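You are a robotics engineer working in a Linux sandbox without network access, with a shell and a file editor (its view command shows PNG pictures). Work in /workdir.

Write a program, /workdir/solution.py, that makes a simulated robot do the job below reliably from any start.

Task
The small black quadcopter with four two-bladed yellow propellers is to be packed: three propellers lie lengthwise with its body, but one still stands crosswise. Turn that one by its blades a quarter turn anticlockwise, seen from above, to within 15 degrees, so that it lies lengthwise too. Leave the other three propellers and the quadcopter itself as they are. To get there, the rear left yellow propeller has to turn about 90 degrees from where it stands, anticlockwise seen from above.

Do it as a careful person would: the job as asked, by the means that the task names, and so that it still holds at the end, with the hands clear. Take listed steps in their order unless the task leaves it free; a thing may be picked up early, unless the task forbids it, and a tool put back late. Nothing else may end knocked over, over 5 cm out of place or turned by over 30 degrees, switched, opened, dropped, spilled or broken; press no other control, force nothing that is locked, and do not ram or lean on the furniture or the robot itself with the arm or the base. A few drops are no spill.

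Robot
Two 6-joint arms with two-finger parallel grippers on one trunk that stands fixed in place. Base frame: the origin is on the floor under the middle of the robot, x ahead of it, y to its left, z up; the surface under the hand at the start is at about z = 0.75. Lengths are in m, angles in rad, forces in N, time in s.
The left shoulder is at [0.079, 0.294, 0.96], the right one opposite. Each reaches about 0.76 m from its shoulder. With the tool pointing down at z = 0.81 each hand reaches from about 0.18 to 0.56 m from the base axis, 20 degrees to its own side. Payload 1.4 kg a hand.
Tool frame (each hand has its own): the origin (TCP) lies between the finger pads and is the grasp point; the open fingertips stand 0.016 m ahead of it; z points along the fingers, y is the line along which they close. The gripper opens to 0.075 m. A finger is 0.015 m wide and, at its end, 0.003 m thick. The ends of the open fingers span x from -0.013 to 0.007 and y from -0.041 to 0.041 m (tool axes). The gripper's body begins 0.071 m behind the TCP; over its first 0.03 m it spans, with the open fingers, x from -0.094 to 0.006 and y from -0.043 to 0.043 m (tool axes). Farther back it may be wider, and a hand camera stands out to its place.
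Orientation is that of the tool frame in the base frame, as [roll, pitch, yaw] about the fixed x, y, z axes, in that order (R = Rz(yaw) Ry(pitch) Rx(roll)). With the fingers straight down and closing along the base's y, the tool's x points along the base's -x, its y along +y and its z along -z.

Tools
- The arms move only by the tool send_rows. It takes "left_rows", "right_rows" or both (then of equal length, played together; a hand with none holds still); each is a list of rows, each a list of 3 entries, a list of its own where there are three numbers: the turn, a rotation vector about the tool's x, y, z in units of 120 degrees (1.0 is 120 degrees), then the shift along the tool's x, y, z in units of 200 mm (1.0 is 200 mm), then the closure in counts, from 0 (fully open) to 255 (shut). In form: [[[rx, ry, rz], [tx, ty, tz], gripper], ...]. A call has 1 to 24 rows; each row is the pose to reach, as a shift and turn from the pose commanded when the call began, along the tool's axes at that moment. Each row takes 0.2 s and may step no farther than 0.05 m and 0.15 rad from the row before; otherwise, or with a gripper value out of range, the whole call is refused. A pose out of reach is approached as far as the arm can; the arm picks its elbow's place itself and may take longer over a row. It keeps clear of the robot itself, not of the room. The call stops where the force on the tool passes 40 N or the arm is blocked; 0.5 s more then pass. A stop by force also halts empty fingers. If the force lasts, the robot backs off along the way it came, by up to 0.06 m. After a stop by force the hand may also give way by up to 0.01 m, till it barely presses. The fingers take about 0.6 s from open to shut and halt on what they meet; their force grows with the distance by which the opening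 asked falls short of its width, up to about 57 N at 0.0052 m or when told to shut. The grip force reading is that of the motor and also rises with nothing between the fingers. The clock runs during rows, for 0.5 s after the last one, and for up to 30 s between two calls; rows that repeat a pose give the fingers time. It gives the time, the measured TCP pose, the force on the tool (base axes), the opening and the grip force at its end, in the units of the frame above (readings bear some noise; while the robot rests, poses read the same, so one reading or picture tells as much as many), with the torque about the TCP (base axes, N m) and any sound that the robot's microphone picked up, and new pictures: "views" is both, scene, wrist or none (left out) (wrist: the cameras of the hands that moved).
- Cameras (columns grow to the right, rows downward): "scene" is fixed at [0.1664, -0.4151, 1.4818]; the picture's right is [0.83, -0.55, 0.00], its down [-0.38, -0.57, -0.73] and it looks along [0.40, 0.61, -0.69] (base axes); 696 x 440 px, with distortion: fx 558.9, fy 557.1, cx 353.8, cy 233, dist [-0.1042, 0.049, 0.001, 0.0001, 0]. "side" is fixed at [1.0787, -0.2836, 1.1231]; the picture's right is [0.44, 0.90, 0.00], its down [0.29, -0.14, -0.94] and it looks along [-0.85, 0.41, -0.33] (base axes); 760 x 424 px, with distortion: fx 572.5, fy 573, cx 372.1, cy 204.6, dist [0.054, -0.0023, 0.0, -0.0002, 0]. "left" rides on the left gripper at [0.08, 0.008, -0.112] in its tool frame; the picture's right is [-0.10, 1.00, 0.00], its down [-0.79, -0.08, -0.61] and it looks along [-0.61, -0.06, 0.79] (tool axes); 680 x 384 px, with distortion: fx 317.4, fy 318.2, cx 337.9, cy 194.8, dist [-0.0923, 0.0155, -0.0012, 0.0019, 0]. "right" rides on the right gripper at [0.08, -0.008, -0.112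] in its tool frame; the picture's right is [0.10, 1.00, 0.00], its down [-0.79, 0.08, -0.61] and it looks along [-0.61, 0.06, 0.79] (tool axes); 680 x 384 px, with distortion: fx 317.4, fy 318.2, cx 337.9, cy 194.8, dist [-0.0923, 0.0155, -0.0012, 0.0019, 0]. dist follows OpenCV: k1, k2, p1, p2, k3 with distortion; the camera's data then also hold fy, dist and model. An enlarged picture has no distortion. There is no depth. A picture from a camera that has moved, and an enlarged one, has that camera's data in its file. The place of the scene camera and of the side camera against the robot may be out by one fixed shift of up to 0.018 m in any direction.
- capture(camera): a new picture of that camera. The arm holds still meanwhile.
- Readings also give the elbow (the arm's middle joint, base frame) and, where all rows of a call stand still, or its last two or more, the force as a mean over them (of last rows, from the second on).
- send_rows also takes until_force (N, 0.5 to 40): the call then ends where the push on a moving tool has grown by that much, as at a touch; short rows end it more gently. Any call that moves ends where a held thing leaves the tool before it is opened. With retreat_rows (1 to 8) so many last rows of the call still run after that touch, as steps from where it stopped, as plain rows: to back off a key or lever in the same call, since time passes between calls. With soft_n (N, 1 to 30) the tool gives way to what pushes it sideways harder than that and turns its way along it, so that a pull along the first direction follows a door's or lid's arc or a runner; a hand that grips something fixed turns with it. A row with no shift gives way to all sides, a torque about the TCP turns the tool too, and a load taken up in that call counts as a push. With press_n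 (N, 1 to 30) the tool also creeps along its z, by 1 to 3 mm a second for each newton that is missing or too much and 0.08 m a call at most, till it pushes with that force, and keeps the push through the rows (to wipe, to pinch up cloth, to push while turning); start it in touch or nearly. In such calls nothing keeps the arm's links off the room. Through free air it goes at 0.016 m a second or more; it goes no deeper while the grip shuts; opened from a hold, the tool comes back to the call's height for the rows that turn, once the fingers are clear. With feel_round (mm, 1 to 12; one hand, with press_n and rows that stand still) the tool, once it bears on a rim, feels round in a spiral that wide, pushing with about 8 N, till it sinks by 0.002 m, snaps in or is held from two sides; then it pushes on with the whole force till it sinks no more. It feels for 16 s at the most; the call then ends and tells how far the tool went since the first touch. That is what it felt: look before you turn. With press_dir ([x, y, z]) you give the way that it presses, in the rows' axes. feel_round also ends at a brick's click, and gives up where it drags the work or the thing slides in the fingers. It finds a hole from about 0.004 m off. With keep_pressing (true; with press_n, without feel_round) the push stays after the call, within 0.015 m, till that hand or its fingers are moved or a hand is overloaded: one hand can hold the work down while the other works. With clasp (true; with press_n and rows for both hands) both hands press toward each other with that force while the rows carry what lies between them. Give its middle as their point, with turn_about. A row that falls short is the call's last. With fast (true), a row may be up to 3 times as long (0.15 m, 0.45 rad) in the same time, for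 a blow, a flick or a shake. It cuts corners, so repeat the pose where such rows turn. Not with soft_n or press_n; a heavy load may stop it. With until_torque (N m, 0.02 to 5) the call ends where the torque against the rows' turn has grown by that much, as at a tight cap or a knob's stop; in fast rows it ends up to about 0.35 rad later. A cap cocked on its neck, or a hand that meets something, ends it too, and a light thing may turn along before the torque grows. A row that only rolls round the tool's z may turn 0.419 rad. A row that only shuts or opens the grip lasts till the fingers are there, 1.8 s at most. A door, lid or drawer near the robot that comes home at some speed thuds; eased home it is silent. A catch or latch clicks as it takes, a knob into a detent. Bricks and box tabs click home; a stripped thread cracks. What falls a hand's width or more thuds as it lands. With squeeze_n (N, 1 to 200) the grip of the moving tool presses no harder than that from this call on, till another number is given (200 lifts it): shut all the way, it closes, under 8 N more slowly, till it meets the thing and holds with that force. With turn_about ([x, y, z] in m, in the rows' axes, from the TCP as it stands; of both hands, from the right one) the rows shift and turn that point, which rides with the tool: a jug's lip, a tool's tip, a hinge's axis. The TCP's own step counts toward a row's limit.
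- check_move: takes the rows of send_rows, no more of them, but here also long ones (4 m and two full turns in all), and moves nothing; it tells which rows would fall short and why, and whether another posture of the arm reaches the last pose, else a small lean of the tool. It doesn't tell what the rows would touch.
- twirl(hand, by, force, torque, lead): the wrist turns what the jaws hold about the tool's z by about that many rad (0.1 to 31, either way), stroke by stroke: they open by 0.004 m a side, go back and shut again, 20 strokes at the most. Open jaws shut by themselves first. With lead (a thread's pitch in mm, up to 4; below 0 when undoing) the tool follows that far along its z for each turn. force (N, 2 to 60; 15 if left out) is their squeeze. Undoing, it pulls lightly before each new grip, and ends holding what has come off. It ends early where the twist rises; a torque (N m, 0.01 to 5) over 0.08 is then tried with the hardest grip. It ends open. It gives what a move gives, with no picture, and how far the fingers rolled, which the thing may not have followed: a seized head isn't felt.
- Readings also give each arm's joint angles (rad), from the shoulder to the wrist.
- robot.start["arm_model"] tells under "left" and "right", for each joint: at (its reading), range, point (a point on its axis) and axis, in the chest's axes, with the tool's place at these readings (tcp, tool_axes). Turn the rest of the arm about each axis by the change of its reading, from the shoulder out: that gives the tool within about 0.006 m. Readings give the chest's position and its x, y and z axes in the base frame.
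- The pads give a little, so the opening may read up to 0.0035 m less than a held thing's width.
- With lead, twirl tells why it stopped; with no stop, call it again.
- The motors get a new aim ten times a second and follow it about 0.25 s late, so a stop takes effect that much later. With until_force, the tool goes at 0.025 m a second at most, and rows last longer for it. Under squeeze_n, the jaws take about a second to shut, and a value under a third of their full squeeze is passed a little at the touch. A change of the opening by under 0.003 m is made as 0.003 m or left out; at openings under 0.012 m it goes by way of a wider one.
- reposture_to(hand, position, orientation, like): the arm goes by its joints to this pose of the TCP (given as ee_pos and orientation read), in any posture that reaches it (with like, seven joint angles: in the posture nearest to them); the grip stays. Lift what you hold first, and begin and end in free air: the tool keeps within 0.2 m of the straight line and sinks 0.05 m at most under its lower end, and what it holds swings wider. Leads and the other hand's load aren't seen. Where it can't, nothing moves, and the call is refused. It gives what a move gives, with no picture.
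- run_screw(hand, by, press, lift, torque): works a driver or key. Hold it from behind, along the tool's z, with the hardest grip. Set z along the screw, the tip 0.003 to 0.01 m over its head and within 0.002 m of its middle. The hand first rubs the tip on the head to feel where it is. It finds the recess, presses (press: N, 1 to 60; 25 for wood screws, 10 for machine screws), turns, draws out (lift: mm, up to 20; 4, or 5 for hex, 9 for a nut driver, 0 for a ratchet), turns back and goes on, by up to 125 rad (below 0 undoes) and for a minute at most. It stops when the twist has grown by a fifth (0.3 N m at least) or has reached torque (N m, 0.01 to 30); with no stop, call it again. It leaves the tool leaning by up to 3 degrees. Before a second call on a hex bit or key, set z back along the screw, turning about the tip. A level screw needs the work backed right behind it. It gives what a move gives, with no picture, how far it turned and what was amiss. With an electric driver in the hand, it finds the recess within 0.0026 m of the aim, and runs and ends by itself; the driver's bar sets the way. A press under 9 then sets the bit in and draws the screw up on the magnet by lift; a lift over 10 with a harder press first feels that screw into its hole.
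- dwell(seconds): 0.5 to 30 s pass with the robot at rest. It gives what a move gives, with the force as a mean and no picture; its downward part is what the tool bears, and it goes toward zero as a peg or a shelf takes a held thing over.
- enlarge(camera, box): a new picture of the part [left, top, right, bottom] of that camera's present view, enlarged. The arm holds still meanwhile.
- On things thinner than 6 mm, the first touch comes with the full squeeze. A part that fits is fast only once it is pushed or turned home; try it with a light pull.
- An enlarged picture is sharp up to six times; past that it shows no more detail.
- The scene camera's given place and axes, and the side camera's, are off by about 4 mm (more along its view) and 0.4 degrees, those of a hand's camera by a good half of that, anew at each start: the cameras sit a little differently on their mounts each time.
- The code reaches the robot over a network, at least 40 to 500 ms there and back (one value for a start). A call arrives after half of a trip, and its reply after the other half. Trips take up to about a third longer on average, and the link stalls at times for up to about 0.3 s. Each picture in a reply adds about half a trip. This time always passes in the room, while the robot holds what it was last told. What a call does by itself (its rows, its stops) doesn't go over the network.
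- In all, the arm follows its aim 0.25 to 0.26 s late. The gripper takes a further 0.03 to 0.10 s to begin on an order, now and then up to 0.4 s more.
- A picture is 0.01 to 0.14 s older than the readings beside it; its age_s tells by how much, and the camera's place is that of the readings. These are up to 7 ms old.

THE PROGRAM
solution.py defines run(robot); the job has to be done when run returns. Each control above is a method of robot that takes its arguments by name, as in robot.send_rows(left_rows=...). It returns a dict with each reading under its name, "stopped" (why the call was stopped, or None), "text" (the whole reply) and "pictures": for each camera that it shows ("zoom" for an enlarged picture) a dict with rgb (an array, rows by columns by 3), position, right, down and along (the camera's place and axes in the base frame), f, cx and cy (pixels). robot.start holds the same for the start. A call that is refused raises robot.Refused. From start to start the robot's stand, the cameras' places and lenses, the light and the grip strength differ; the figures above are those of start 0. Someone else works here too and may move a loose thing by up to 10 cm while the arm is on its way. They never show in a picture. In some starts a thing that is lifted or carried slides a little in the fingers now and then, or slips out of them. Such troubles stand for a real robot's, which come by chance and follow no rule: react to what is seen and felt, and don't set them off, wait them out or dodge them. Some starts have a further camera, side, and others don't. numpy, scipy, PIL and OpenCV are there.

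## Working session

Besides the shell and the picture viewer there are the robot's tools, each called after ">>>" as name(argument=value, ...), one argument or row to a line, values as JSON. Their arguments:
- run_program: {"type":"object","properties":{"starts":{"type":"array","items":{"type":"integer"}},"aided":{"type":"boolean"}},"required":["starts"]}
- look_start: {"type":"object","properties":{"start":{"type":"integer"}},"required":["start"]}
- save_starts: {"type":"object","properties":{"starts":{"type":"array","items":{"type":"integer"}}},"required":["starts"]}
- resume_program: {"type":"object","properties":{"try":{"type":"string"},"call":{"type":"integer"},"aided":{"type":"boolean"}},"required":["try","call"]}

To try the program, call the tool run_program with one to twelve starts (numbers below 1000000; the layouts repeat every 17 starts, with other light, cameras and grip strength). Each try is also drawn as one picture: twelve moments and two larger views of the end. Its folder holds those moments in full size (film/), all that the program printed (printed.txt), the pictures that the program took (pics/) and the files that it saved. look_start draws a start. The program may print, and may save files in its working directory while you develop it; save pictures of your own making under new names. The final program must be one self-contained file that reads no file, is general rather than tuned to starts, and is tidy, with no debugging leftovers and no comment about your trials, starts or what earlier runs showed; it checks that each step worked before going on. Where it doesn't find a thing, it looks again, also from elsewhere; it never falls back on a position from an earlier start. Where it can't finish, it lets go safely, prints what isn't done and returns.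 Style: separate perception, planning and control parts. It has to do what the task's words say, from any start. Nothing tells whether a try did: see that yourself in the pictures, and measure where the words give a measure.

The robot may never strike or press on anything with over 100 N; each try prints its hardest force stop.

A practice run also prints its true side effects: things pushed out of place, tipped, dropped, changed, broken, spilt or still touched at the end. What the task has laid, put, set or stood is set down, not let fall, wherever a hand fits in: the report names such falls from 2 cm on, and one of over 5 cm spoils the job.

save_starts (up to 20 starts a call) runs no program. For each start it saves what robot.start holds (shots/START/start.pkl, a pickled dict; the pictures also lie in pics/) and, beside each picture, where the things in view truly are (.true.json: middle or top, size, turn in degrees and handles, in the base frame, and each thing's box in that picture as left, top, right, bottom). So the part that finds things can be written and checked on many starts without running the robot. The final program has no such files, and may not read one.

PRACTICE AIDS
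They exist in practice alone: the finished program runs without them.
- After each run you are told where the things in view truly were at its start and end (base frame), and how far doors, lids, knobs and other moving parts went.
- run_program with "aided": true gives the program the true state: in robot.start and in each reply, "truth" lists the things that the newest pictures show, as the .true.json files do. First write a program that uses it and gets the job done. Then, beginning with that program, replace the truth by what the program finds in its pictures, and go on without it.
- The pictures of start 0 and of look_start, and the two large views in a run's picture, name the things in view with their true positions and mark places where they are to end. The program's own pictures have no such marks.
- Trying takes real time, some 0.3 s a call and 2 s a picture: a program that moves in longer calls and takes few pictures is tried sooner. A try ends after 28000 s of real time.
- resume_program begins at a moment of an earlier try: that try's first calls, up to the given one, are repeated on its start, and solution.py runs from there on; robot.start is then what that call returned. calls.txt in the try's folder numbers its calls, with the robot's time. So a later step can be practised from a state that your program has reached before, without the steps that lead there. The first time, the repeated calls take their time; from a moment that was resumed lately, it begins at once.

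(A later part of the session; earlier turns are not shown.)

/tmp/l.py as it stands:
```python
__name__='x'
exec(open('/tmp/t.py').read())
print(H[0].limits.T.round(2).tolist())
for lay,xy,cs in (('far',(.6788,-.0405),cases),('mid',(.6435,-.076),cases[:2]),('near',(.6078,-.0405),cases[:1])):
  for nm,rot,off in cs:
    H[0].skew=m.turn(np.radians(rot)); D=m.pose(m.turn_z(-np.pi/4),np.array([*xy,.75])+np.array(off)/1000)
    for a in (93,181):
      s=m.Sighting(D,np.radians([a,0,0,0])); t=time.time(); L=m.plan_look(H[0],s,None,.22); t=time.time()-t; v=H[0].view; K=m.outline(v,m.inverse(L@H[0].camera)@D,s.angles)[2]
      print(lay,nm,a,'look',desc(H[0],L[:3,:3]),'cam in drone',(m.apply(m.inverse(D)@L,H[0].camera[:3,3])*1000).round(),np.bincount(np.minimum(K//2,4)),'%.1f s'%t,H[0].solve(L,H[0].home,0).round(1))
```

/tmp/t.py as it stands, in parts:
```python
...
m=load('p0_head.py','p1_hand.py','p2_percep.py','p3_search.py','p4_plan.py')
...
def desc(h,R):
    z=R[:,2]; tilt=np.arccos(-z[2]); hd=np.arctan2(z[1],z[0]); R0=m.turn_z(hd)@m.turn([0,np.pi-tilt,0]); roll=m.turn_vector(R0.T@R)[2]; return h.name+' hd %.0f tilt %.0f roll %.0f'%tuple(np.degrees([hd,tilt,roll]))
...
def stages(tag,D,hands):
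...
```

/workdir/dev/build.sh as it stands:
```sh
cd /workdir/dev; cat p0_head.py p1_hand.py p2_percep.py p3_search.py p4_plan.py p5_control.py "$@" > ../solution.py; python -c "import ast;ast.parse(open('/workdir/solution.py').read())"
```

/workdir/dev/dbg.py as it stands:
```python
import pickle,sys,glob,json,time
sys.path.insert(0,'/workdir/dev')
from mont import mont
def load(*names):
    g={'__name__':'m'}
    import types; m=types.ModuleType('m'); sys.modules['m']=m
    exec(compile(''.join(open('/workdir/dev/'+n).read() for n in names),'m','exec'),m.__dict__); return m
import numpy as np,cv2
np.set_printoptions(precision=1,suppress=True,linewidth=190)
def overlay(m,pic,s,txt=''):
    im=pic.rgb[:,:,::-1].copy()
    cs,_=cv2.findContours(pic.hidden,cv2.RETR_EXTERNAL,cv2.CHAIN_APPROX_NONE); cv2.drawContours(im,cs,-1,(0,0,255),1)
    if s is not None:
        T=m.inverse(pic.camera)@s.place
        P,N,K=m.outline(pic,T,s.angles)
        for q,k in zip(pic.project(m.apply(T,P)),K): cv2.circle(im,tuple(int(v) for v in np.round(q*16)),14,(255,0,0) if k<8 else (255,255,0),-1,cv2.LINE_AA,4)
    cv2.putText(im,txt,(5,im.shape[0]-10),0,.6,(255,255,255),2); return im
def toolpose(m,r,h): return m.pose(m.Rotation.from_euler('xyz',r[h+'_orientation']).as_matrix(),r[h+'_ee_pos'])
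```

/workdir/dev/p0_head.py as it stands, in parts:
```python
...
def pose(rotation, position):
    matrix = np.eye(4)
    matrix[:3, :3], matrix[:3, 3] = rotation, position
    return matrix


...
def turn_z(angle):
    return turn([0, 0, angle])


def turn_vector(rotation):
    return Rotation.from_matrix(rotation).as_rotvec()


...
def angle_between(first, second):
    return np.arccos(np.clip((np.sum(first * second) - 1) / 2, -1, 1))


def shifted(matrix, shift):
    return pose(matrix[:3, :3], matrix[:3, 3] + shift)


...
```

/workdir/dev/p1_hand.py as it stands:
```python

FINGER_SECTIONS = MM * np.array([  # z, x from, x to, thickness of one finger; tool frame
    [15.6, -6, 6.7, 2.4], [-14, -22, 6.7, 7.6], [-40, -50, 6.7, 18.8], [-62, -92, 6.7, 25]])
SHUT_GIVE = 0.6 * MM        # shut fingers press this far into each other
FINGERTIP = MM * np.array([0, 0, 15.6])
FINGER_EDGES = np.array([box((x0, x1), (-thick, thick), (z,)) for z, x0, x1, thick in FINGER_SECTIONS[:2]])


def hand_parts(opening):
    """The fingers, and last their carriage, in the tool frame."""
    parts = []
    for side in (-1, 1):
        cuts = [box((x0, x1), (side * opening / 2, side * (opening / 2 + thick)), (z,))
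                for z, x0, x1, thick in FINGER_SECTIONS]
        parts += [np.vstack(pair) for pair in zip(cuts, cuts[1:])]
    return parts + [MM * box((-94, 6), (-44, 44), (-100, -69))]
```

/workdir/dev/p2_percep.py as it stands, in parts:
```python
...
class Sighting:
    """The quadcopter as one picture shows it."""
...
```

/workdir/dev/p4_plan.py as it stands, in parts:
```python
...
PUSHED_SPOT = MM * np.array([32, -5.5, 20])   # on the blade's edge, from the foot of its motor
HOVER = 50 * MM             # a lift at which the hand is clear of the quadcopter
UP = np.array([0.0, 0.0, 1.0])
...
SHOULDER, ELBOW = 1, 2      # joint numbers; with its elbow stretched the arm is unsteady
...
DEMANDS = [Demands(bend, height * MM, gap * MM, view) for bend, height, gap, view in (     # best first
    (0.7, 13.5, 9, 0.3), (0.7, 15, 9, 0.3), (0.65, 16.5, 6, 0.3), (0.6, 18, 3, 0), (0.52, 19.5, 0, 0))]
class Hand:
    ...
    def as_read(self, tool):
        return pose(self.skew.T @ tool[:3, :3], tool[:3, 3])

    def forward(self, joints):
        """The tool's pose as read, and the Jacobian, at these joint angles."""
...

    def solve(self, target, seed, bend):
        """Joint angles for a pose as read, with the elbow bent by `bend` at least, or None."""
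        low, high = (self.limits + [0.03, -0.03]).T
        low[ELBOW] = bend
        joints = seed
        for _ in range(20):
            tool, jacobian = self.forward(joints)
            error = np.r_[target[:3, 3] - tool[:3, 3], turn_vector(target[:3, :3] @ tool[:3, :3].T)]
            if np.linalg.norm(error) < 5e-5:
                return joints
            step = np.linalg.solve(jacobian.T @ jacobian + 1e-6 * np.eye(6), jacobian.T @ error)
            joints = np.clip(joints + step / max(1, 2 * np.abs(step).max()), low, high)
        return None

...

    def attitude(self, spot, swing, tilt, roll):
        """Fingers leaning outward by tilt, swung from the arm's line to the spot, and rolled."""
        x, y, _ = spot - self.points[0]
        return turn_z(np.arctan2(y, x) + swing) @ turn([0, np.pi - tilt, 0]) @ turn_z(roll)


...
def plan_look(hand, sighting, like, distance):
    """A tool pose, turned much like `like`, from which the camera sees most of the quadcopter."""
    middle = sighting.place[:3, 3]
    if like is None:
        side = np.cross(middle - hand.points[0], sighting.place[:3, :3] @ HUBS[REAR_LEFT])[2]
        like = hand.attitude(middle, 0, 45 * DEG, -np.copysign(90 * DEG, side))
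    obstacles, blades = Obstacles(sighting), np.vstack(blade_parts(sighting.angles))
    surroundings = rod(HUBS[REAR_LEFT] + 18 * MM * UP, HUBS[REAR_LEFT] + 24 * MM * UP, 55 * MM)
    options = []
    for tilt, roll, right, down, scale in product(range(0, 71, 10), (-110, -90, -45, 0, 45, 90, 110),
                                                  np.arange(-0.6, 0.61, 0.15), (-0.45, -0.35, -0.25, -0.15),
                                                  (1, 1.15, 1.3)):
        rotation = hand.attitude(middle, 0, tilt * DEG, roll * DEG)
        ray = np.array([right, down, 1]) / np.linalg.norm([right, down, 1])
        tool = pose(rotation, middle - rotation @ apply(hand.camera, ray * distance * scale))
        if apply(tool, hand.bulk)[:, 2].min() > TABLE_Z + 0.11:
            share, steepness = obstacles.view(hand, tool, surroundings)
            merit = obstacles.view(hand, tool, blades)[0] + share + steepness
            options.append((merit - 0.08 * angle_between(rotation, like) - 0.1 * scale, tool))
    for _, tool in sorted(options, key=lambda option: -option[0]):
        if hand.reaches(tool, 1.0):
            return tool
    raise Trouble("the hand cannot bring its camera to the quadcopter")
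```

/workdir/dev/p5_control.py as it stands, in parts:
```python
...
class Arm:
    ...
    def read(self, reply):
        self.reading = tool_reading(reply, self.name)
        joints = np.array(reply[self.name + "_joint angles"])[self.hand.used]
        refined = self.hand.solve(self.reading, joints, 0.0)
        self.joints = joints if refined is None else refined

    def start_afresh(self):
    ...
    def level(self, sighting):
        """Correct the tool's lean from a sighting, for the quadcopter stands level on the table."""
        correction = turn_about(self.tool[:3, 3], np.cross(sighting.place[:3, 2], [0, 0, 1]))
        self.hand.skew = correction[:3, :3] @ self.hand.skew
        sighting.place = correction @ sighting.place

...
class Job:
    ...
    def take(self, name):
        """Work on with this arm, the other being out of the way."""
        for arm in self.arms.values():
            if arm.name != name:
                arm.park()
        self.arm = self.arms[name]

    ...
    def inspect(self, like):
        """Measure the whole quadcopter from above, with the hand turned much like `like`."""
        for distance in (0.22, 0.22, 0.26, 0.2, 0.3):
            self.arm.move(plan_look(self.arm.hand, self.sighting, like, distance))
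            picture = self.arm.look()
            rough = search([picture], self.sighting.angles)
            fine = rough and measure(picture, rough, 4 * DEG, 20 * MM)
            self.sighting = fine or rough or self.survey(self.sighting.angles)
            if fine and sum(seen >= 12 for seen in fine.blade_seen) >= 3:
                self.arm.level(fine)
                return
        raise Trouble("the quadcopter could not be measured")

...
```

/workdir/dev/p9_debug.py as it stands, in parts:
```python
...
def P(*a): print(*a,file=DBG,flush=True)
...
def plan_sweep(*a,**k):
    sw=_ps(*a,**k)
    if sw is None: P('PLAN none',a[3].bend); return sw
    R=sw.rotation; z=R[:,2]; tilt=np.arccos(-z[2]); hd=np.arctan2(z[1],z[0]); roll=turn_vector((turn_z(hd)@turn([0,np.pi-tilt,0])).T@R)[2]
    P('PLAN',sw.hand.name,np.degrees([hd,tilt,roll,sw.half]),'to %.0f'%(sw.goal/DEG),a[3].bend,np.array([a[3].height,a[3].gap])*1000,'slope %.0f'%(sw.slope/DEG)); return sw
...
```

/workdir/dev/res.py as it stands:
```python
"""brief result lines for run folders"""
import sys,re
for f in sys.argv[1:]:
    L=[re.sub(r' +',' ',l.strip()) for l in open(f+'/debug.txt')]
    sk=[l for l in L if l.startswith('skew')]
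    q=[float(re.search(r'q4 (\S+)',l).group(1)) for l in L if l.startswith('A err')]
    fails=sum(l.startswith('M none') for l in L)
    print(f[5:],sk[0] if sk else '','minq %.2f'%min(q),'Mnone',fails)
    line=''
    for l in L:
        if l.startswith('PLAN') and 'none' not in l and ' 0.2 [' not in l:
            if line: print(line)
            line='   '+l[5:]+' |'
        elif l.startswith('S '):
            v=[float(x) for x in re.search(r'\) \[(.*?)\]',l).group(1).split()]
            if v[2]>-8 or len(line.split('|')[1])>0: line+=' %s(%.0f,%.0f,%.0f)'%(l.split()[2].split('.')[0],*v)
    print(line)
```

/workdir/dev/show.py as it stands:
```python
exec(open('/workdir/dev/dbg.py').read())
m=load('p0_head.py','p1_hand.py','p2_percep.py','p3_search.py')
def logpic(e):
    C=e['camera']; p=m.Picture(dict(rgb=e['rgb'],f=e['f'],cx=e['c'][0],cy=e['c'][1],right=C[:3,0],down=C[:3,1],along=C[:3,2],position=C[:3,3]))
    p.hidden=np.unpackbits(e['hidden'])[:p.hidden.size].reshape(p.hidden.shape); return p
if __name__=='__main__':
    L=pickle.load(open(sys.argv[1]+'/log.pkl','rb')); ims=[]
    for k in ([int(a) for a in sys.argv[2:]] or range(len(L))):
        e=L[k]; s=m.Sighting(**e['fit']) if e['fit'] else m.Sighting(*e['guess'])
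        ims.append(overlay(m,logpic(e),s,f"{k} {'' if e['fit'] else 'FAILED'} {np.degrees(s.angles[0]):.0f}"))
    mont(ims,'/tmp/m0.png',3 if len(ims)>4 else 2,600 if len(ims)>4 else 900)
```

```bash
cd /workdir; cat runs/014_start133/debug.txt runs/014_start133/calls.txt | cut -c1-220; python dev/res.py runs/014_start1{10,20,21,26,34,35} | cut -c1-170
```

```text
PLAN left [-25.2  46.  -70.    0. ] to 135 0.2 [19.5  0. ] slope 36
    A err [ 0.8 -0.9  1.8] off [-0.3  0.4 -0.7] dq [  139.   670.  -520. -1015.   -73.  1529.] lag [ 4. 13. -3. -4. -4.  8.] q4 1.00 F [-7.  4.  1.]
M hub [653. -16. 768.] d [ -1.4 -13.9  18.1] rot [-6.8 -0.2  3.4] ang [92.  0.  0.  2.] fm 0.50/164 bm 0.95/36
1 10.1 s send_rows
2 16.5 s send_rows
3 16.7 s capture
4 24.5 s send_rows
014_start110 skew [-0.4 -2.6 0. ] hub [667. 6. 742.] minq 0.66 Mnone 0
   left [ -1.9 50. -80. 0. ] to 137 0.65 [16.5 6. ] slope 31 | 93(-2,4,-6) 93(-1,6,-3) 98(1,1,0) 109(2,0,1) 122(2,0,0) 131(1,-0,0) 135(-2,-1,0)
   left [ -25.9 42. -104. 0. ] to 181 0.7 [13.5 9. ] slope 41 | 136(-1,8,3) 145(1,-0,-1) 169(2,1,0) 181(1,1,-0)
014_start120 skew [ 1.6 -5.4 0. ] hub [632. 50. 739.] minq 0.69 Mnone 0
   left [-23.6 42. -80. 0. ] to 137 0.7 [13.5 9. ] slope 39 | 93(2,6,5) 105(2,3,2) 118(1,0,-0) 130(1,-0,-0) 135(-0,-0,-0)
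   left [ -23.8 30. -104. 0. ] to 181 0.7 [13.5 9. ] slope 52 | 135(-2,7,2) 142(0,1,0) 168(2,2,-0) 182(2,3,0)
014_start121 skew [ 1.5 -3.3 0. ] hub [663. 8. 744.] minq 0.64 Mnone 0
   left [-25.9 50. -90. 0. ] to 137 0.65 [16.5 6. ] slope 27 | 93(0,6,1) 104(2,4,2) 119(0,2,2) 130(0,3,2) 135(-0,4,3)
   left [ -25.8 40. -104. 0. ] to 181 0.7 [13.5 9. ] slope 43 | 135(-1,10,-2) 138(-0,-0,-0) 161(1,1,1) 178(2,2,2) 181(0,3,1)
014_start126 skew [ 1.1 -0.3 0. ] hub [624. 38. 753.] minq 0.71 Mnone 0
   left [-12.9 36. -70. 0. ] to 137 0.7 [13.5 9. ] slope 47 | 93(0,7,3) 111(3,5,5) 123(2,1,1) 134(-0,0,1)
   left [ -24.9 26. -104. 0. ] to 181 0.7 [13.5 9. ] slope 56 | 133(-0,12,-3) 133(-1,-0,-1) 154(-2,0,-1) 176(1,2,1) 182(0,1,1)
014_start134 skew [-2.9 0.1 0. ] hub [665. 2. 743.] minq 0.71 Mnone 0
   left [-26.2 54. -90. 0. ] to 136 0.7 [15. 9.] slope 23 | 92(-0,10,-4) 98(4,4,2) 110(5,3,1) 127(5,1,1) 133(3,1,1) 136(0,0,1)
   left [ -26.4 40. -104. 0. ] to 181 0.7 [13.5 9. ] slope 43 | 135(-1,10,-2) 139(1,-1,-1) 163(-1,1,1) 177(1,3,3) 179(0,3,2)
014_start135 skew [2.5 3.7 0. ] hub [657. -0. 765.] minq 0.89 Mnone 0
   left [-26.7 52. -90. 0. ] to 137 0.7 [13.5 9. ] slope 25 | 92(-2,10,-2) 98(3,6,1) 107(2,6,2) 121(2,4,1) 130(0,2,1) 134(-3,2,1)
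   left [ -26.9 38. -104. 0. ] to 181 0.7 [13.5 9. ] slope 44 | 133(-2,9,-0) 144(-1,2,2) 164(-1,2,3) 173(-1,1,1) 180(1,1,1)
```

```bash
cd /workdir; cat > /tmp/x.py <<'E'
__name__='x'
exec(open('/tmp/t.py').read())
L=pickle.load(open('runs/014_start133/log.pkl','rb')); C=pickle.load(open('runs/014_start133/calls.pkl','rb'))
s=m.Sighting(**L[0]['fit']); print(s.blade_seen,s.blade_match); h=H[0]
np.set_printoptions(precision=3)
T=m.plan_look(h,s,None,.22); print(desc(h,T[:3,:3]),h.solve(T,h.home,1.0)); q=[c for c in C if c['name']=='left'][-2]['joints']; print(q)
print(h.solve(m.shifted(T,np.array([-.3,.4,-.7])/1000),q,.42))
E
python /tmp/x.py; python dev/show.py runs/014_start133 0
```

```text
(36, 10, 0, 42) (np.float64(0.9473684210526315), np.float64(1.0), 0.0, np.float64(0.9767441860465116))
left hd -34 tilt 40 roll 110 [ 0.576  0.893  1.121  0.43   1.556 -1.938]
[0.473 0.974 1.005 0.286 1.506 1.864]
None
```

View /tmp/m0.png

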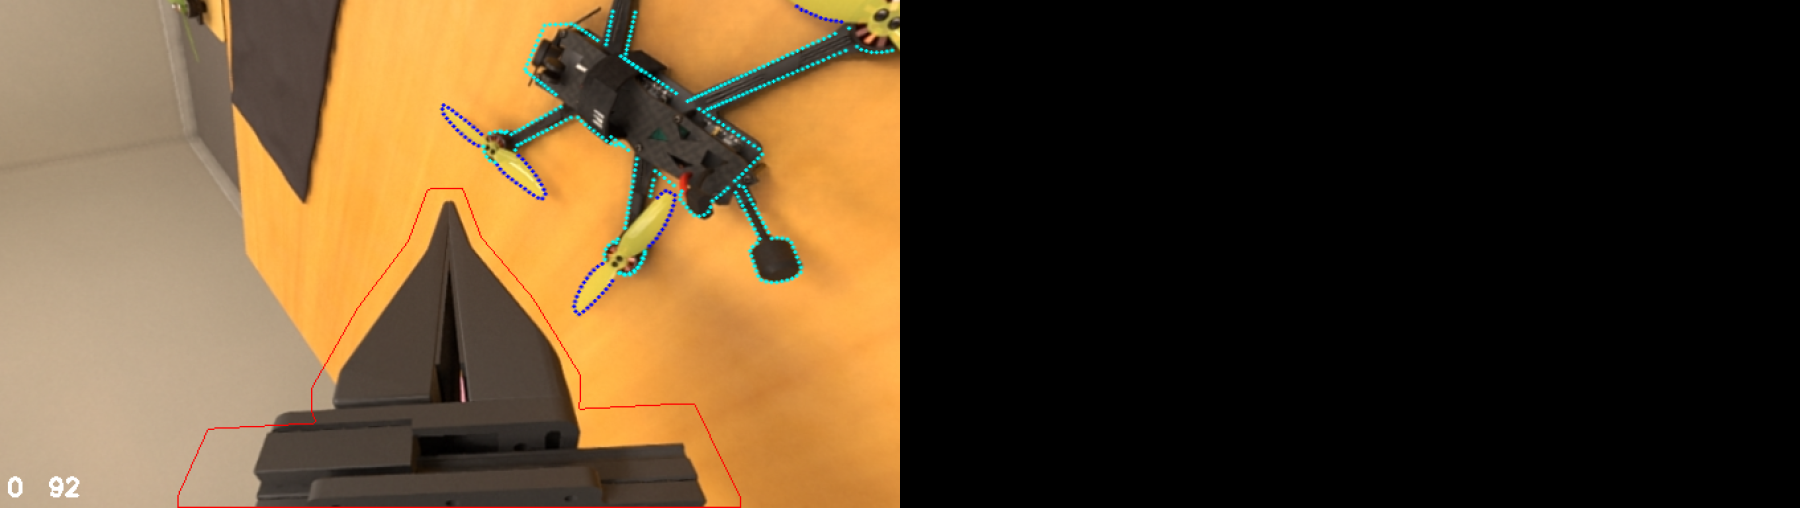

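```bash
cd /workdir; python - <<'E'
p='/workdir/dev/p4_plan.py'; s=open(p).read()
a=s.index("    def solve(self"); b=s.index("    def attitude(")
s=s[:a]+'''    def solve(self, target, seed, bend, margin=0.02):
        """Joint angles for a pose as read, with the elbow bent by `bend` at least, or None."""
        low, high = (self.limits + [margin, -margin]).T
        low[ELBOW] = bend
        joints = seed
        for _ in range(20):
            tool, jacobian = self.forward(joints)
            error = np.r_[target[:3, 3] - tool[:3, 3], turn_vector(target[:3, :3] @ tool[:3, :3].T)]
            if np.linalg.norm(error) < 5e-5:
                return joints
            step = np.linalg.solve(jacobian.T @ jacobian + 1e-6 * np.eye(6), jacobian.T @ error)
            joints = np.clip(joints + step / max(1, 2 * np.abs(step).max()), low, high)
        return None if seed is self.rest else self.solve(target, self.rest, bend, margin)

    def reaches(self, tool, bend):
        """Whether the elbow stays that bent at the pose, both truly and as read."""
        return all(self.solve(target, self.rest, bend, 0.05) is not None
                   for target in (tool, self.as_read(tool)))

'''+s[b:]
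s=s.replace("merit - 0.08 * angle_between(rotation, like) - 0.1 * scale","merit - 0.15 * angle_between(rotation, like) ** 2 - 0.1 * scale")
open(p,'w').write(s)
p='/workdir/dev/p5_control.py'; s=open(p).read()
s=s.replace("""            if fine and sum(seen >= 12 for seen in fine.blade_seen) >= 3:
                self.arm.level(fine)
                return
""","""            if fine and fine.frame_seen >= 80:
                self.arm.level(fine)
                if sum(seen >= 10 for seen in fine.blade_seen) >= 3:
                    return
""")
s=s.replace("""        refined = self.hand.solve(self.reading, joints, 0.0)
        self.joints = joints if refined is None else refined
""","""        refined = self.hand.solve(self.reading, joints, 0.0, -0.05)
        self.joints = refined if refined is not None and np.abs(refined - joints).max() < 0.2 else joints
""")
open(p,'w').write(s)
E
sed -i 's/H\[0\].home,0)/H[0].rest,0)/' /tmp/l.py; python /tmp/l.py | awk 'NR%2==0'; sh dev/build.sh p9_debug.py; cat dev/p5_control.py | sed -n 78,140p
```

```text
far nom 93 look left hd -29 tilt 50 roll -110 cam in drone [-89. -81. 259.] [ 34  39   0  38 290] 1.1 s [0.4 0.9 1.1 0.3 1.5 1.8]
far 6 93 look left hd -29 tilt 60 roll -110 cam in drone [-92. -90. 255.] [ 33  36  21  39 301] 0.9 s [ 0.4  1.   1.1 -0.   1.5  1.9]
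far B+ 93 look left hd -29 tilt 60 roll -90 cam in drone [-101. -174.  203.] [ 19  75  45  36 270] 1.1 s [ 0.5  1.   1.2 -0.1  1.6  1.6]
far 8 93 look left hd -29 tilt 60 roll -110 cam in drone [-92. -90. 255.] [ 33  36  21  39 302] 0.9 s [ 0.4  1.   1.2 -0.1  1.5  1.9]
mid nom 93 look left hd -33 tilt 50 roll -110 cam in drone [-78. -92. 259.] [ 31  55  23  39 306] 0.8 s [0.5 0.9 1.1 0.3 1.5 1.9]
mid 6 93 look left hd -33 tilt 60 roll -110 cam in drone [-98. -84. 255.] [ 36  37  20  38 303] 0.8 s [ 0.5  0.9  1.2 -0.1  1.5  1.9]
near nom 93 look left hd -32 tilt 50 roll -110 cam in drone [-52. -74. 271.] [ 41  32  24  42 327] 1.0 s [0.4 0.8 1.2 0.2 1.5 1.8]
        """Lift the hand clear of the quadcopter from the shoulder, which works in any posture."""
        gap = TABLE_Z + 0.11 - self.tool[2, 3]
        if gap > 0:
            posture = self.joints.copy()
            posture[SHOULDER] += gap / self.hand.forward(posture)[1][2, SHOULDER]
            self.follow([posture], 10 * MM)

    def park(self):
        """Wait high up in front of the own shoulder, out of the other arm's way."""
        if np.abs(self.joints - self.hand.rest).max() > 0.1:
            self.rise()
            self.follow([self.hand.rest], 25 * MM)


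# ------------------------------------------------------------------------------------ the job

STROKE = 20 * DEG
CLOSE_ENOUGH = 7 * DEG


class Job:
    def __init__(self, robot):
        self.robot = robot
        self.arms = {name: Arm(robot, name) for name in ("left", "right")}
        self.arm = self.arms["left"]
        self.sighting = None
        self.shunned = []       # attitudes of the hand in which a sweep has gone wrong

    def take(self, name):
        """Work on with this arm, the other being out of the way."""
        for arm in self.arms.values():
            if arm.name != name:
                arm.park()
        self.arm = self.arms[name]

    def take_nearer(self, spot):
        self.take(min(self.arms, key=lambda name: np.linalg.norm(self.arms[name].hand.points[1] - spot)))

    def survey(self, angles):
        """Look for the quadcopter anew: with the fixed cameras, then from above the table."""
        for x, y in ((0.6, 0.05), (0.6, -0.2), (0.55, 0.3), (0.4, 0.05), (0.45, -0.4)):
            guess = Sighting(pose(np.eye(3), [x, y, TABLE_Z]), angles)
            self.take_nearer(guess.place[:3, 3])
            self.arm.move(plan_look(self.arm.hand, guess, None, 0.36))
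            pictures = [Picture(self.robot.capture(camera=name)["pictures"][name])
                        for name in self.robot.start["pictures"] if name not in self.arms]
            found = search(pictures + [self.arm.look()], angles)
            if found:
                return found
        raise Trouble("the quadcopter is nowhere to be seen")

    def find(self):
        """Find the quadcopter roughly and take the arm that suits its place."""
        angles = np.array([90, 0, 0, 0]) * DEG
        start = self.robot.start
        pictures = [Picture(shot, tool_reading(start, name), start[name + "_opening"])
                    if name in self.arms else Picture(shot) for name, shot in start["pictures"].items()]
        self.sighting = search(pictures, angles) or self.survey(angles)
        hands = [arm.hand for arm in self.arms.values()]
        sweep = plan_sweep(hands, self.sighting, 135 * DEG, replace(DEMANDS[-1], bend=0.2))
        if sweep:
            self.take(sweep.hand.name)
        else:
```

```bash
cd /workdir; sed -i 's/^HOVER = 50 \* MM  /HOVER = 60 * MM  /' dev/p4_plan.py; cat > dev/p9_fault1.py <<'E'

# fault injection: nothing found at the start, then beliefs that are out of date
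_search=search; N={'s':0,'c':0,'f':0}
def search(p,a):
    N['s']+=1
    r=None if N['s']==1 else _search(p,a)
    P('SEARCH',len(p),None if r is None else (r.place[:3,3]*1000).round()); return r
_find=Job.find
def find(self):
    _find(self); self.sighting.place=shifted(self.sighting.place,[-.06,.08,0])
Job.find=find
_cs=Job.choose_sweep
def cs(self,goal):
    N['c']+=1
    if N['c']==1: self.sighting.place=shifted(self.sighting.place,[-.05,-.06,0])
    if N['c']==3: self.sighting.place=shifted(self.sighting.place,[-.015,.02,0])
    return _cs(self,goal)
Job.choose_sweep=cs
E
sh dev/build.sh p9_debug.py p9_fault1.py
```

```text
(no output)
```

>>> run_program(
  starts=[133,3],
)

```text
start 133: the program ran to its end; ended at 133 s after 61 calls; force stops 0; side effects: none; picture: runs/015_start133/film.png
truly, at the start (base frame, m): rear left yellow propeller middle [0.659, 0.007, 0.767], turned to 0.0 degrees (shut 0.0, open 360.0); sponge middle [0.255, -0.297, 0.766]; rear right yellow propeller middle [0.552, -0.084, 0.767], turned to 31.0 degrees (shut 0.0, open 360.0); front right yellow propeller middle [0.629, -0.157, 0.767], turned to 357.0 degrees (shut 0.0, open 360.0); small quadcopter middle [0.632, -0.065, 0.78], turned 135.0 degrees; cleaning dish middle [0.148, -0.403, 0.763], turned 135.0 degrees; front right bare motor middle [0.515, -0.421, 0.771], turned to -0.0 degrees (shut 0.0, open 360.0)
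truly, at the end (base frame, m): rear left yellow propeller middle [0.658, 0.008, 0.767], turned to 88.6 degrees (shut 0.0, open 360.0); sponge middle [0.255, -0.297, 0.766]; front right bare motor middle [0.515, -0.421, 0.771], turned to -0.0 degrees (shut 0.0, open 360.0); cleaning dish middle [0.148, -0.403, 0.763], turned 135.0 degrees; front left bare motor middle [0.439, -0.57, 0.771], turned to 0.0 degrees (shut 0.0, open 360.0); rear right yellow propeller middle [0.552, -0.084, 0.767], turned to 31.0 degrees (shut 0.0, open 360.0); bare quadcopter middle [0.55, -0.533, 0.78], turned 153.0 degrees; front right yellow propeller middle [0.629, -0.157, 0.767], turned to 357.0 degrees (shut 0.0, open 360.0); second head strap link middle [0.682, -0.354, 0.762], turned to -0.0 degrees (shut -60.0, open 60.0); third head strap link middle [0.693, -0.325, 0.762], turned to -0.0 degrees (shut -60.0, open 60.0); first head strap link middle [0.689, -0.384, 0.762], turned to -0.0 degrees (shut -60.0, open 60.0); rear right bare motor middle [0.648, -0.489, 0.771], turned to -0.0 degrees (shut 0.0, open 360.0); spiral cable wrap middle [0.712, -0.361, 0.756], turned 67.0 degrees; small quadcopter middle [0.632, -0.065, 0.78], turned 135.0 degrees; fourth head strap link middle [0.727, -0.321, 0.762], turned to -0.0 degrees (shut -60.0, open 60.0); fifth head strap link middle [0.756, -0.342, 0.762], turned to -0.0 degrees (shut -60.0, open 60.0)
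truly, parts that move: rear left yellow propeller turns from 0 (shut) to 360 (open) degrees: 0 at the start, 0 to 88.6 on the way, 88.6 at the end; rear right yellow propeller turns from 0 (shut) to 360 (open) degrees: 31 at the start, 31 to 31 on the way, 31 at the end; front right yellow propeller turns from 0 (shut) to 360 (open) degrees: 357 at the start, 357 to 357 on the way, 357 at the end; front right bare motor turns from 0 (shut) to 360 (open) degrees: -0 at the start, -0 to -0 on the way, -0 at the end; front left bare motor turns from 0 (shut) to 360 (open) degrees: 0 at the start, 0 to 0 on the way, 0 at the end; second head strap link turns from -60 (shut) to 60 (open) degrees: -0 at the start, -0 to -0 on the way, -0 at the end; third head strap link turns from -60 (shut) to 60 (open) degrees: -0 at the start, -0 to -0 on the way, -0 at the end; first head strap link turns from -60 (shut) to 60 (open) degrees: -0 at the start, -0 to -0 on the way, -0 at the end
Looking again: the propeller is not where it was expected
Looking again: the propeller is not where it was expected
The rear left propeller lies lengthwise; it has turned by 89 degrees.

start 3: the program ran to its end; ended at 152 s after 57 calls; force stops 0; side effects: none; picture: runs/015_start3/film.png
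truly, at the start (base frame, m): rear left yellow propeller middle [0.694, 0.043, 0.767], turned to 0.0 degrees (shut 0.0, open 360.0); sponge middle [0.29, -0.262, 0.766]; rear right yellow propeller middle [0.587, -0.048, 0.767], turned to 31.0 degrees (shut 0.0, open 360.0); cleaning dish middle [0.184, -0.368, 0.763], turned 135.0 degrees; front right yellow propeller middle [0.664, -0.122, 0.767], turned to 357.0 degrees (shut 0.0, open 360.0); front right bare motor middle [0.55, -0.386, 0.771], turned to -0.0 degrees (shut 0.0, open 360.0); small quadcopter middle [0.668, -0.03, 0.78], turned 135.0 degrees
truly, at the end (base frame, m): rear left yellow propeller middle [0.693, 0.043, 0.767], turned to 88.3 degrees (shut 0.0, open 360.0); sponge middle [0.29, -0.262, 0.766]; front right bare motor middle [0.55, -0.386, 0.771], turned to -0.0 degrees (shut 0.0, open 360.0); cleaning dish middle [0.184, -0.368, 0.763], turned 135.0 degrees; front left bare motor middle [0.475, -0.534, 0.771], turned to 0.0 degrees (shut 0.0, open 360.0); bare quadcopter middle [0.585, -0.497, 0.78], turned 153.0 degrees; rear right yellow propeller middle [0.587, -0.048, 0.767], turned to 31.0 degrees (shut 0.0, open 360.0); front right yellow propeller middle [0.664, -0.122, 0.767], turned to 357.0 degrees (shut 0.0, open 360.0); rear right bare motor middle [0.684, -0.454, 0.771], turned to -0.0 degrees (shut 0.0, open 360.0); pliers middle [0.101, -0.496, 0.758], turned -145.0 degrees; second head strap link middle [0.717, -0.319, 0.762], turned to -0.0 degrees (shut -60.0, open 60.0); first head strap link middle [0.725, -0.348, 0.762], turned to -0.0 degrees (shut -60.0, open 60.0); third head strap link middle [0.729, -0.289, 0.762], turned to -0.0 degrees (shut -60.0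, open 60.0); spiral cable wrap middle [0.747, -0.325, 0.756], turned 67.0 degrees; rear left bare motor middle [0.608, -0.602, 0.771], turned to 0.0 degrees (shut 0.0, open 360.0); fourth head strap link middle [0.762, -0.286, 0.762], turned to -0.0 degrees (shut -60.0, open 60.0)
truly, parts that move: rear left yellow propeller turns from 0 (shut) to 360 (open) degrees: 0 at the start, 0 to 88.3 on the way, 88.3 at the end; rear right yellow propeller turns from 0 (shut) to 360 (open) degrees: 31 at the start, 31 to 31 on the way, 31 at the end; front right yellow propeller turns from 0 (shut) to 360 (open) degrees: 357 at the start, 357 to 357 on the way, 357 at the end; front right bare motor turns from 0 (shut) to 360 (open) degrees: -0 at the start, -0 to -0 on the way, -0 at the end; front left bare motor turns from 0 (shut) to 360 (open) degrees: 0 at the start, 0 to 0 on the way, 0 at the end; rear right bare motor turns from 0 (shut) to 360 (open) degrees: -0 at the start, -0 to -0 on the way, -0 at the end; second head strap link turns from -60 (shut) to 60 (open) degrees: -0 at the start, -0 to -0 on the way, -0 at the end; first head strap link turns from -60 (shut) to 60 (open) degrees: -0 at the start, -0 to -0 on the way, -0 at the end
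Looking again: the propeller is not where it was expected
Looking again: the propeller is not where it was expected
The rear left propeller lies lengthwise; it has turned by 89 degrees.
```

```bash
cd /workdir; python dev/res.py runs/015_* | cut -c1-170; grep -h SEARCH runs/015_*/debug.txt | tr '\n' ';'; cat > dev/p9_fault2.py <<'E'

# fault injection: work with the right hand where it can
def find(self):
    _find(self); self.take('right')
_find=Job.find; Job.find=find
E
cat > /tmp/g.py <<'E'
__name__='x'
exec(open('/tmp/t.py').read())
import itertools
for dx,dy in ((-.07,-.07),(0,-.1),(0,.1),(.05,0),(-.1,0)):
    D=m.pose(m.turn_z(-np.pi/4),[.6435+dx,-.076+dy,.75]); s=m.Sighting(D,np.radians([93,0,0,0]))
    sw=m.plan_sweep(H,s,np.radians(135),m.replace(m.DEMANDS[-1],bend=.2)); print(dx,dy,'pick',sw and sw.hand.name)
    stages('  ',D,[sw.hand if sw else H[0]])
E
python /tmp/g.py; sh dev/build.sh p9_debug.py p9_fault2.py
```

```text
015_start133 skew [5.8 1.1 0. ] hub [655. 4. 770.] minq 0.72 Mnone 3
   left [-33.5 42. -90. 0. ] to 137 0.7 [13.5 9. ] slope 36 |
   left [-26.1 48. -90. 0. ] to 137 0.7 [13.5 9. ] slope 29 | 92(-0,8,-1) 98(4,6,4) 114(6,3,2) 132(5,4,2) 135(4,2,2)
   left [ -25.6 30. -104. 0. ] to 181 0.7 [13.5 9. ] slope 53 |
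   left [ -26.4 38. -104. 0. ] to 181 0.7 [13.5 9. ] slope 46 | 135(-2,8,-8) 135(0,11,-2) 142(0,1,0) 165(-0,2,1) 177(2,4,5) 180(2,4,2)
015_start3 skew [-4.7 0.9 0. ] hub [695. 31. 746.] minq 0.63 Mnone 3
   left [-29.4 54. -90. 0. ] to 137 0.7 [13.5 9. ] slope 24 |
   left [-22.9 50. -97. 0. ] to 137 0.6 [18. 3.] slope 24 | 93(1,3,0) 106(4,0,0) 123(1,-1,-0) 133(0,-2,-0) 137(1,-2,-0)
   left [ -21.9 38. -104. 0. ] to 181 0.7 [13.5 9. ] slope 44 |
   left [ -23. 46. -104. 0.] to 181 0.7 [13.5 9. ] slope 36 | 136(1,12,-6) 136(-1,-0,0) 154(-0,0,0) 179(1,3,2)
SEARCH 4 None;SEARCH 3 [656. -70. 750.];SEARCH 1 [644. -90. 780.];SEARCH 1 [632. -82. 780.];SEARCH 1 [632. -74. 780.];SEARCH 1 [644. -74. 780.];SEARCH 1 [636. -78. 780.];SEARCH 1 [640. -78. 780.];SEARCH 1 [636. -78. 780.];SEARCH 4 None;SEARCH 3 [684. -42. 750.];SEARCH 1 [676. -38. 750.];SEARCH 1 [676. -46. 750.];SEARCH 1 [680. -50. 750.];SEARCH 1 [680. -50. 750.];SEARCH 1 [680. -50. 750.];SEARCH 1 [676. -50. 750.];-0.07 -0.07 pick right
   93-137 land 13.5 9 right hd 24 tilt 30 roll 70 half 0 slope 75 room 14 sees [9, 7, 7, 7, 7] 1 s
   137-181 land 13.5 9 right hd 24 tilt 28 roll -80 half 0 slope 50 room 18 sees [9, 7, 6, 6, 7] 1 s
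0 -0.1 pick right
   93-137 land 13.5 9 right hd 19 tilt 40 roll -90 half 0 slope 38 room 6 sees [5, 6, 6, 6, 6] 3 s
   137-181 land 13.5 9 right hd 19 tilt 40 roll -80 half 0 slope 40 room 17 sees [7, 6, 5, 5, 6] 2 s
0 0.1 pick left
   93-137 land 13.5 9 left hd -18 tilt 40 roll -80 half 0 slope 39 room 15 sees [7, 6, 5, 6, 7] 2 s
   137-181 land 13.5 9 left hd -18 tilt 28 roll -104 half 0 slope 53 room 14 sees [7, 6, 7, 8, 8] 2 s
0.05 0 pick left
   93-137 land 19.5 0 left hd -24 tilt 58 roll -90 half 0 slope 20 room 9 sees [5, 5, 5, 5, 5] 18 s
   137-181 land 13.5 9 left hd -12 tilt 50 roll -97 half 0 slope 31 room 11 sees [6, 5, 6, 7, 8] 3 s
-0.1 0 pick right
   93-137 land 13.5 9 right hd 32 tilt 30 roll 80 half 0 slope 79 room 12 sees [9, 7, 7, 7, 8] 2 s
   137-181 land 13.5 9 right hd 32 tilt 32 roll -70 half 0 slope 50 room 13 sees [8, 6, 5, 6, 7] 1 s
```

>>> run_program(
  starts=[4],
)

```text
start 4: the program ran to its end; ended at 138 s after 50 calls; force stops 0; side effects: none; picture: runs/016_start4/film.png
truly, at the start (base frame, m): rear left yellow propeller middle [0.623, 0.043, 0.767], turned to 0.0 degrees (shut 0.0, open 360.0); sponge middle [0.219, -0.262, 0.766]; rear right yellow propeller middle [0.516, -0.048, 0.767], turned to 31.0 degrees (shut 0.0, open 360.0); front right yellow propeller middle [0.593, -0.122, 0.767], turned to 357.0 degrees (shut 0.0, open 360.0); small quadcopter middle [0.597, -0.03, 0.78], turned 135.0 degrees; front right bare motor middle [0.479, -0.386, 0.771], turned to -0.0 degrees (shut 0.0, open 360.0); cleaning dish middle [0.113, -0.368, 0.763], turned 135.0 degrees; third head strap link middle [0.658, -0.289, 0.762], turned to -0.0 degrees (shut -60.0, open 60.0); front left yellow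 propeller middle [0.7, -0.034, 0.767], turned to 335.0 degrees (shut 0.0, open 360.0); second head strap link middle [0.646, -0.319, 0.762], turned to -0.0 degrees (shut -60.0, open 60.0)
truly, at the end (base frame, m): rear left yellow propeller middle [0.622, 0.043, 0.767], turned to 88.2 degrees (shut 0.0, open 360.0); front right bare motor middle [0.479, -0.386, 0.771], turned to -0.0 degrees (shut 0.0, open 360.0); sponge middle [0.219, -0.262, 0.766]; bare quadcopter middle [0.515, -0.497, 0.78], turned 153.0 degrees; front left bare motor middle [0.404, -0.534, 0.771], turned to 0.0 degrees (shut 0.0, open 360.0); second head strap link middle [0.646, -0.319, 0.762], turned to -0.0 degrees (shut -60.0, open 60.0); rear right bare motor middle [0.613, -0.454, 0.771], turned to -0.0 degrees (shut 0.0, open 360.0); front right yellow propeller middle [0.593, -0.122, 0.767], turned to 357.0 degrees (shut 0.0, open 360.0); third head strap link middle [0.658, -0.289, 0.762], turned to -0.0 degrees (shut -60.0, open 60.0); first head strap link middle [0.654, -0.348, 0.762], turned to -0.0 degrees (shut -60.0, open 60.0); rear right yellow propeller middle [0.516, -0.048, 0.767], turned to 31.0 degrees (shut 0.0, open 360.0); cleaning dish middle [0.113, -0.368, 0.763], turned 135.0 degrees; spiral cable wrap middle [0.677, -0.325, 0.756], turned 67.0 degrees; fourth head strap link middle [0.691, -0.286, 0.762], turned to -0.0 degrees (shut -60.0, open 60.0); rear left bare motor middle [0.538, -0.602, 0.771], turned to 0.0 degrees (shut 0.0, open 360.0); fifth head strap link middle [0.721, -0.306, 0.762], turned to -0.0 degrees (shut -60.0, open 60.0)
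truly, parts that move: rear left yellow propeller turns from 0 (shut) to 360 (open) degrees: 0 at the start, 0 to 88.2 on the way, 88.2 at the end; rear right yellow propeller turns from 0 (shut) to 360 (open) degrees: 31 at the start, 31 to 31 on the way, 31 at the end; front right yellow propeller turns from 0 (shut) to 360 (open) degrees: 357 at the start, 357 to 357 on the way, 357 at the end; front right bare motor turns from 0 (shut) to 360 (open) degrees: -0 at the start, -0 to -0 on the way, -0 at the end; third head strap link turns from -60 (shut) to 60 (open) degrees: -0 at the start, -0 to -0 on the way, -0 at the end; front left yellow propeller turns from 0 (shut) to 360 (open) degrees: 335 at the start, 335 to 335 on the way, 335 at the end; second head strap link turns from -60 (shut) to 60 (open) degrees: -0 at the start, -0 to -0 on the way, -0 at the end; front left bare motor turns from 0 (shut) to 360 (open) degrees: 0 at the start, 0 to 0 on the way, 0 at the end
The rear left propeller lies lengthwise; it has turned by 88 degrees.
```

```bash
cd /workdir; ls dev; wc -l dev/p*.py; python dev/res.py runs/016_start4
```

```text
ba.py
ba2.py
build.sh
dbg.py
exp5.py
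explore1.py
explore2.py
explore3.py
fingerfit.py
fit0.py
kin.py
model.pkl
mont.py
p0_head.py
p1_hand.py
p2_percep.py
p3_search.py
p4_plan.py
p5_control.py
p9_debug.py
p9_fault1.py
p9_fault2.py
res.py
show.py
sum.py
zooms.py
  141 dev/p0_head.py
   18 dev/p1_hand.py
  163 dev/p2_percep.py
   73 dev/p3_search.py
  228 dev/p4_plan.py
  230 dev/p5_control.py
   50 dev/p9_debug.py
   18 dev/p9_fault1.py
    5 dev/p9_fault2.py
  926 total
016_start4 skew [-3.3 3.9 0. ] hub [618. 53. 764.] minq 0.78 Mnone 0
   left [-25.3 38. -80. 0. ] to 137 0.7 [13.5 9. ] slope 42 | 92(-2,12,-6) 93(4,1,1) 115(2,1,0) 131(1,2,1) 138(-1,2,1)
   left [ -25.4 26. -104. 0. ] to 181 0.7 [13.5 9. ] slope 57 | 138(-1,10,-1) 143(-2,1,0) 166(1,2,0) 177(-1,3,0) 179(-0,3,1)
```

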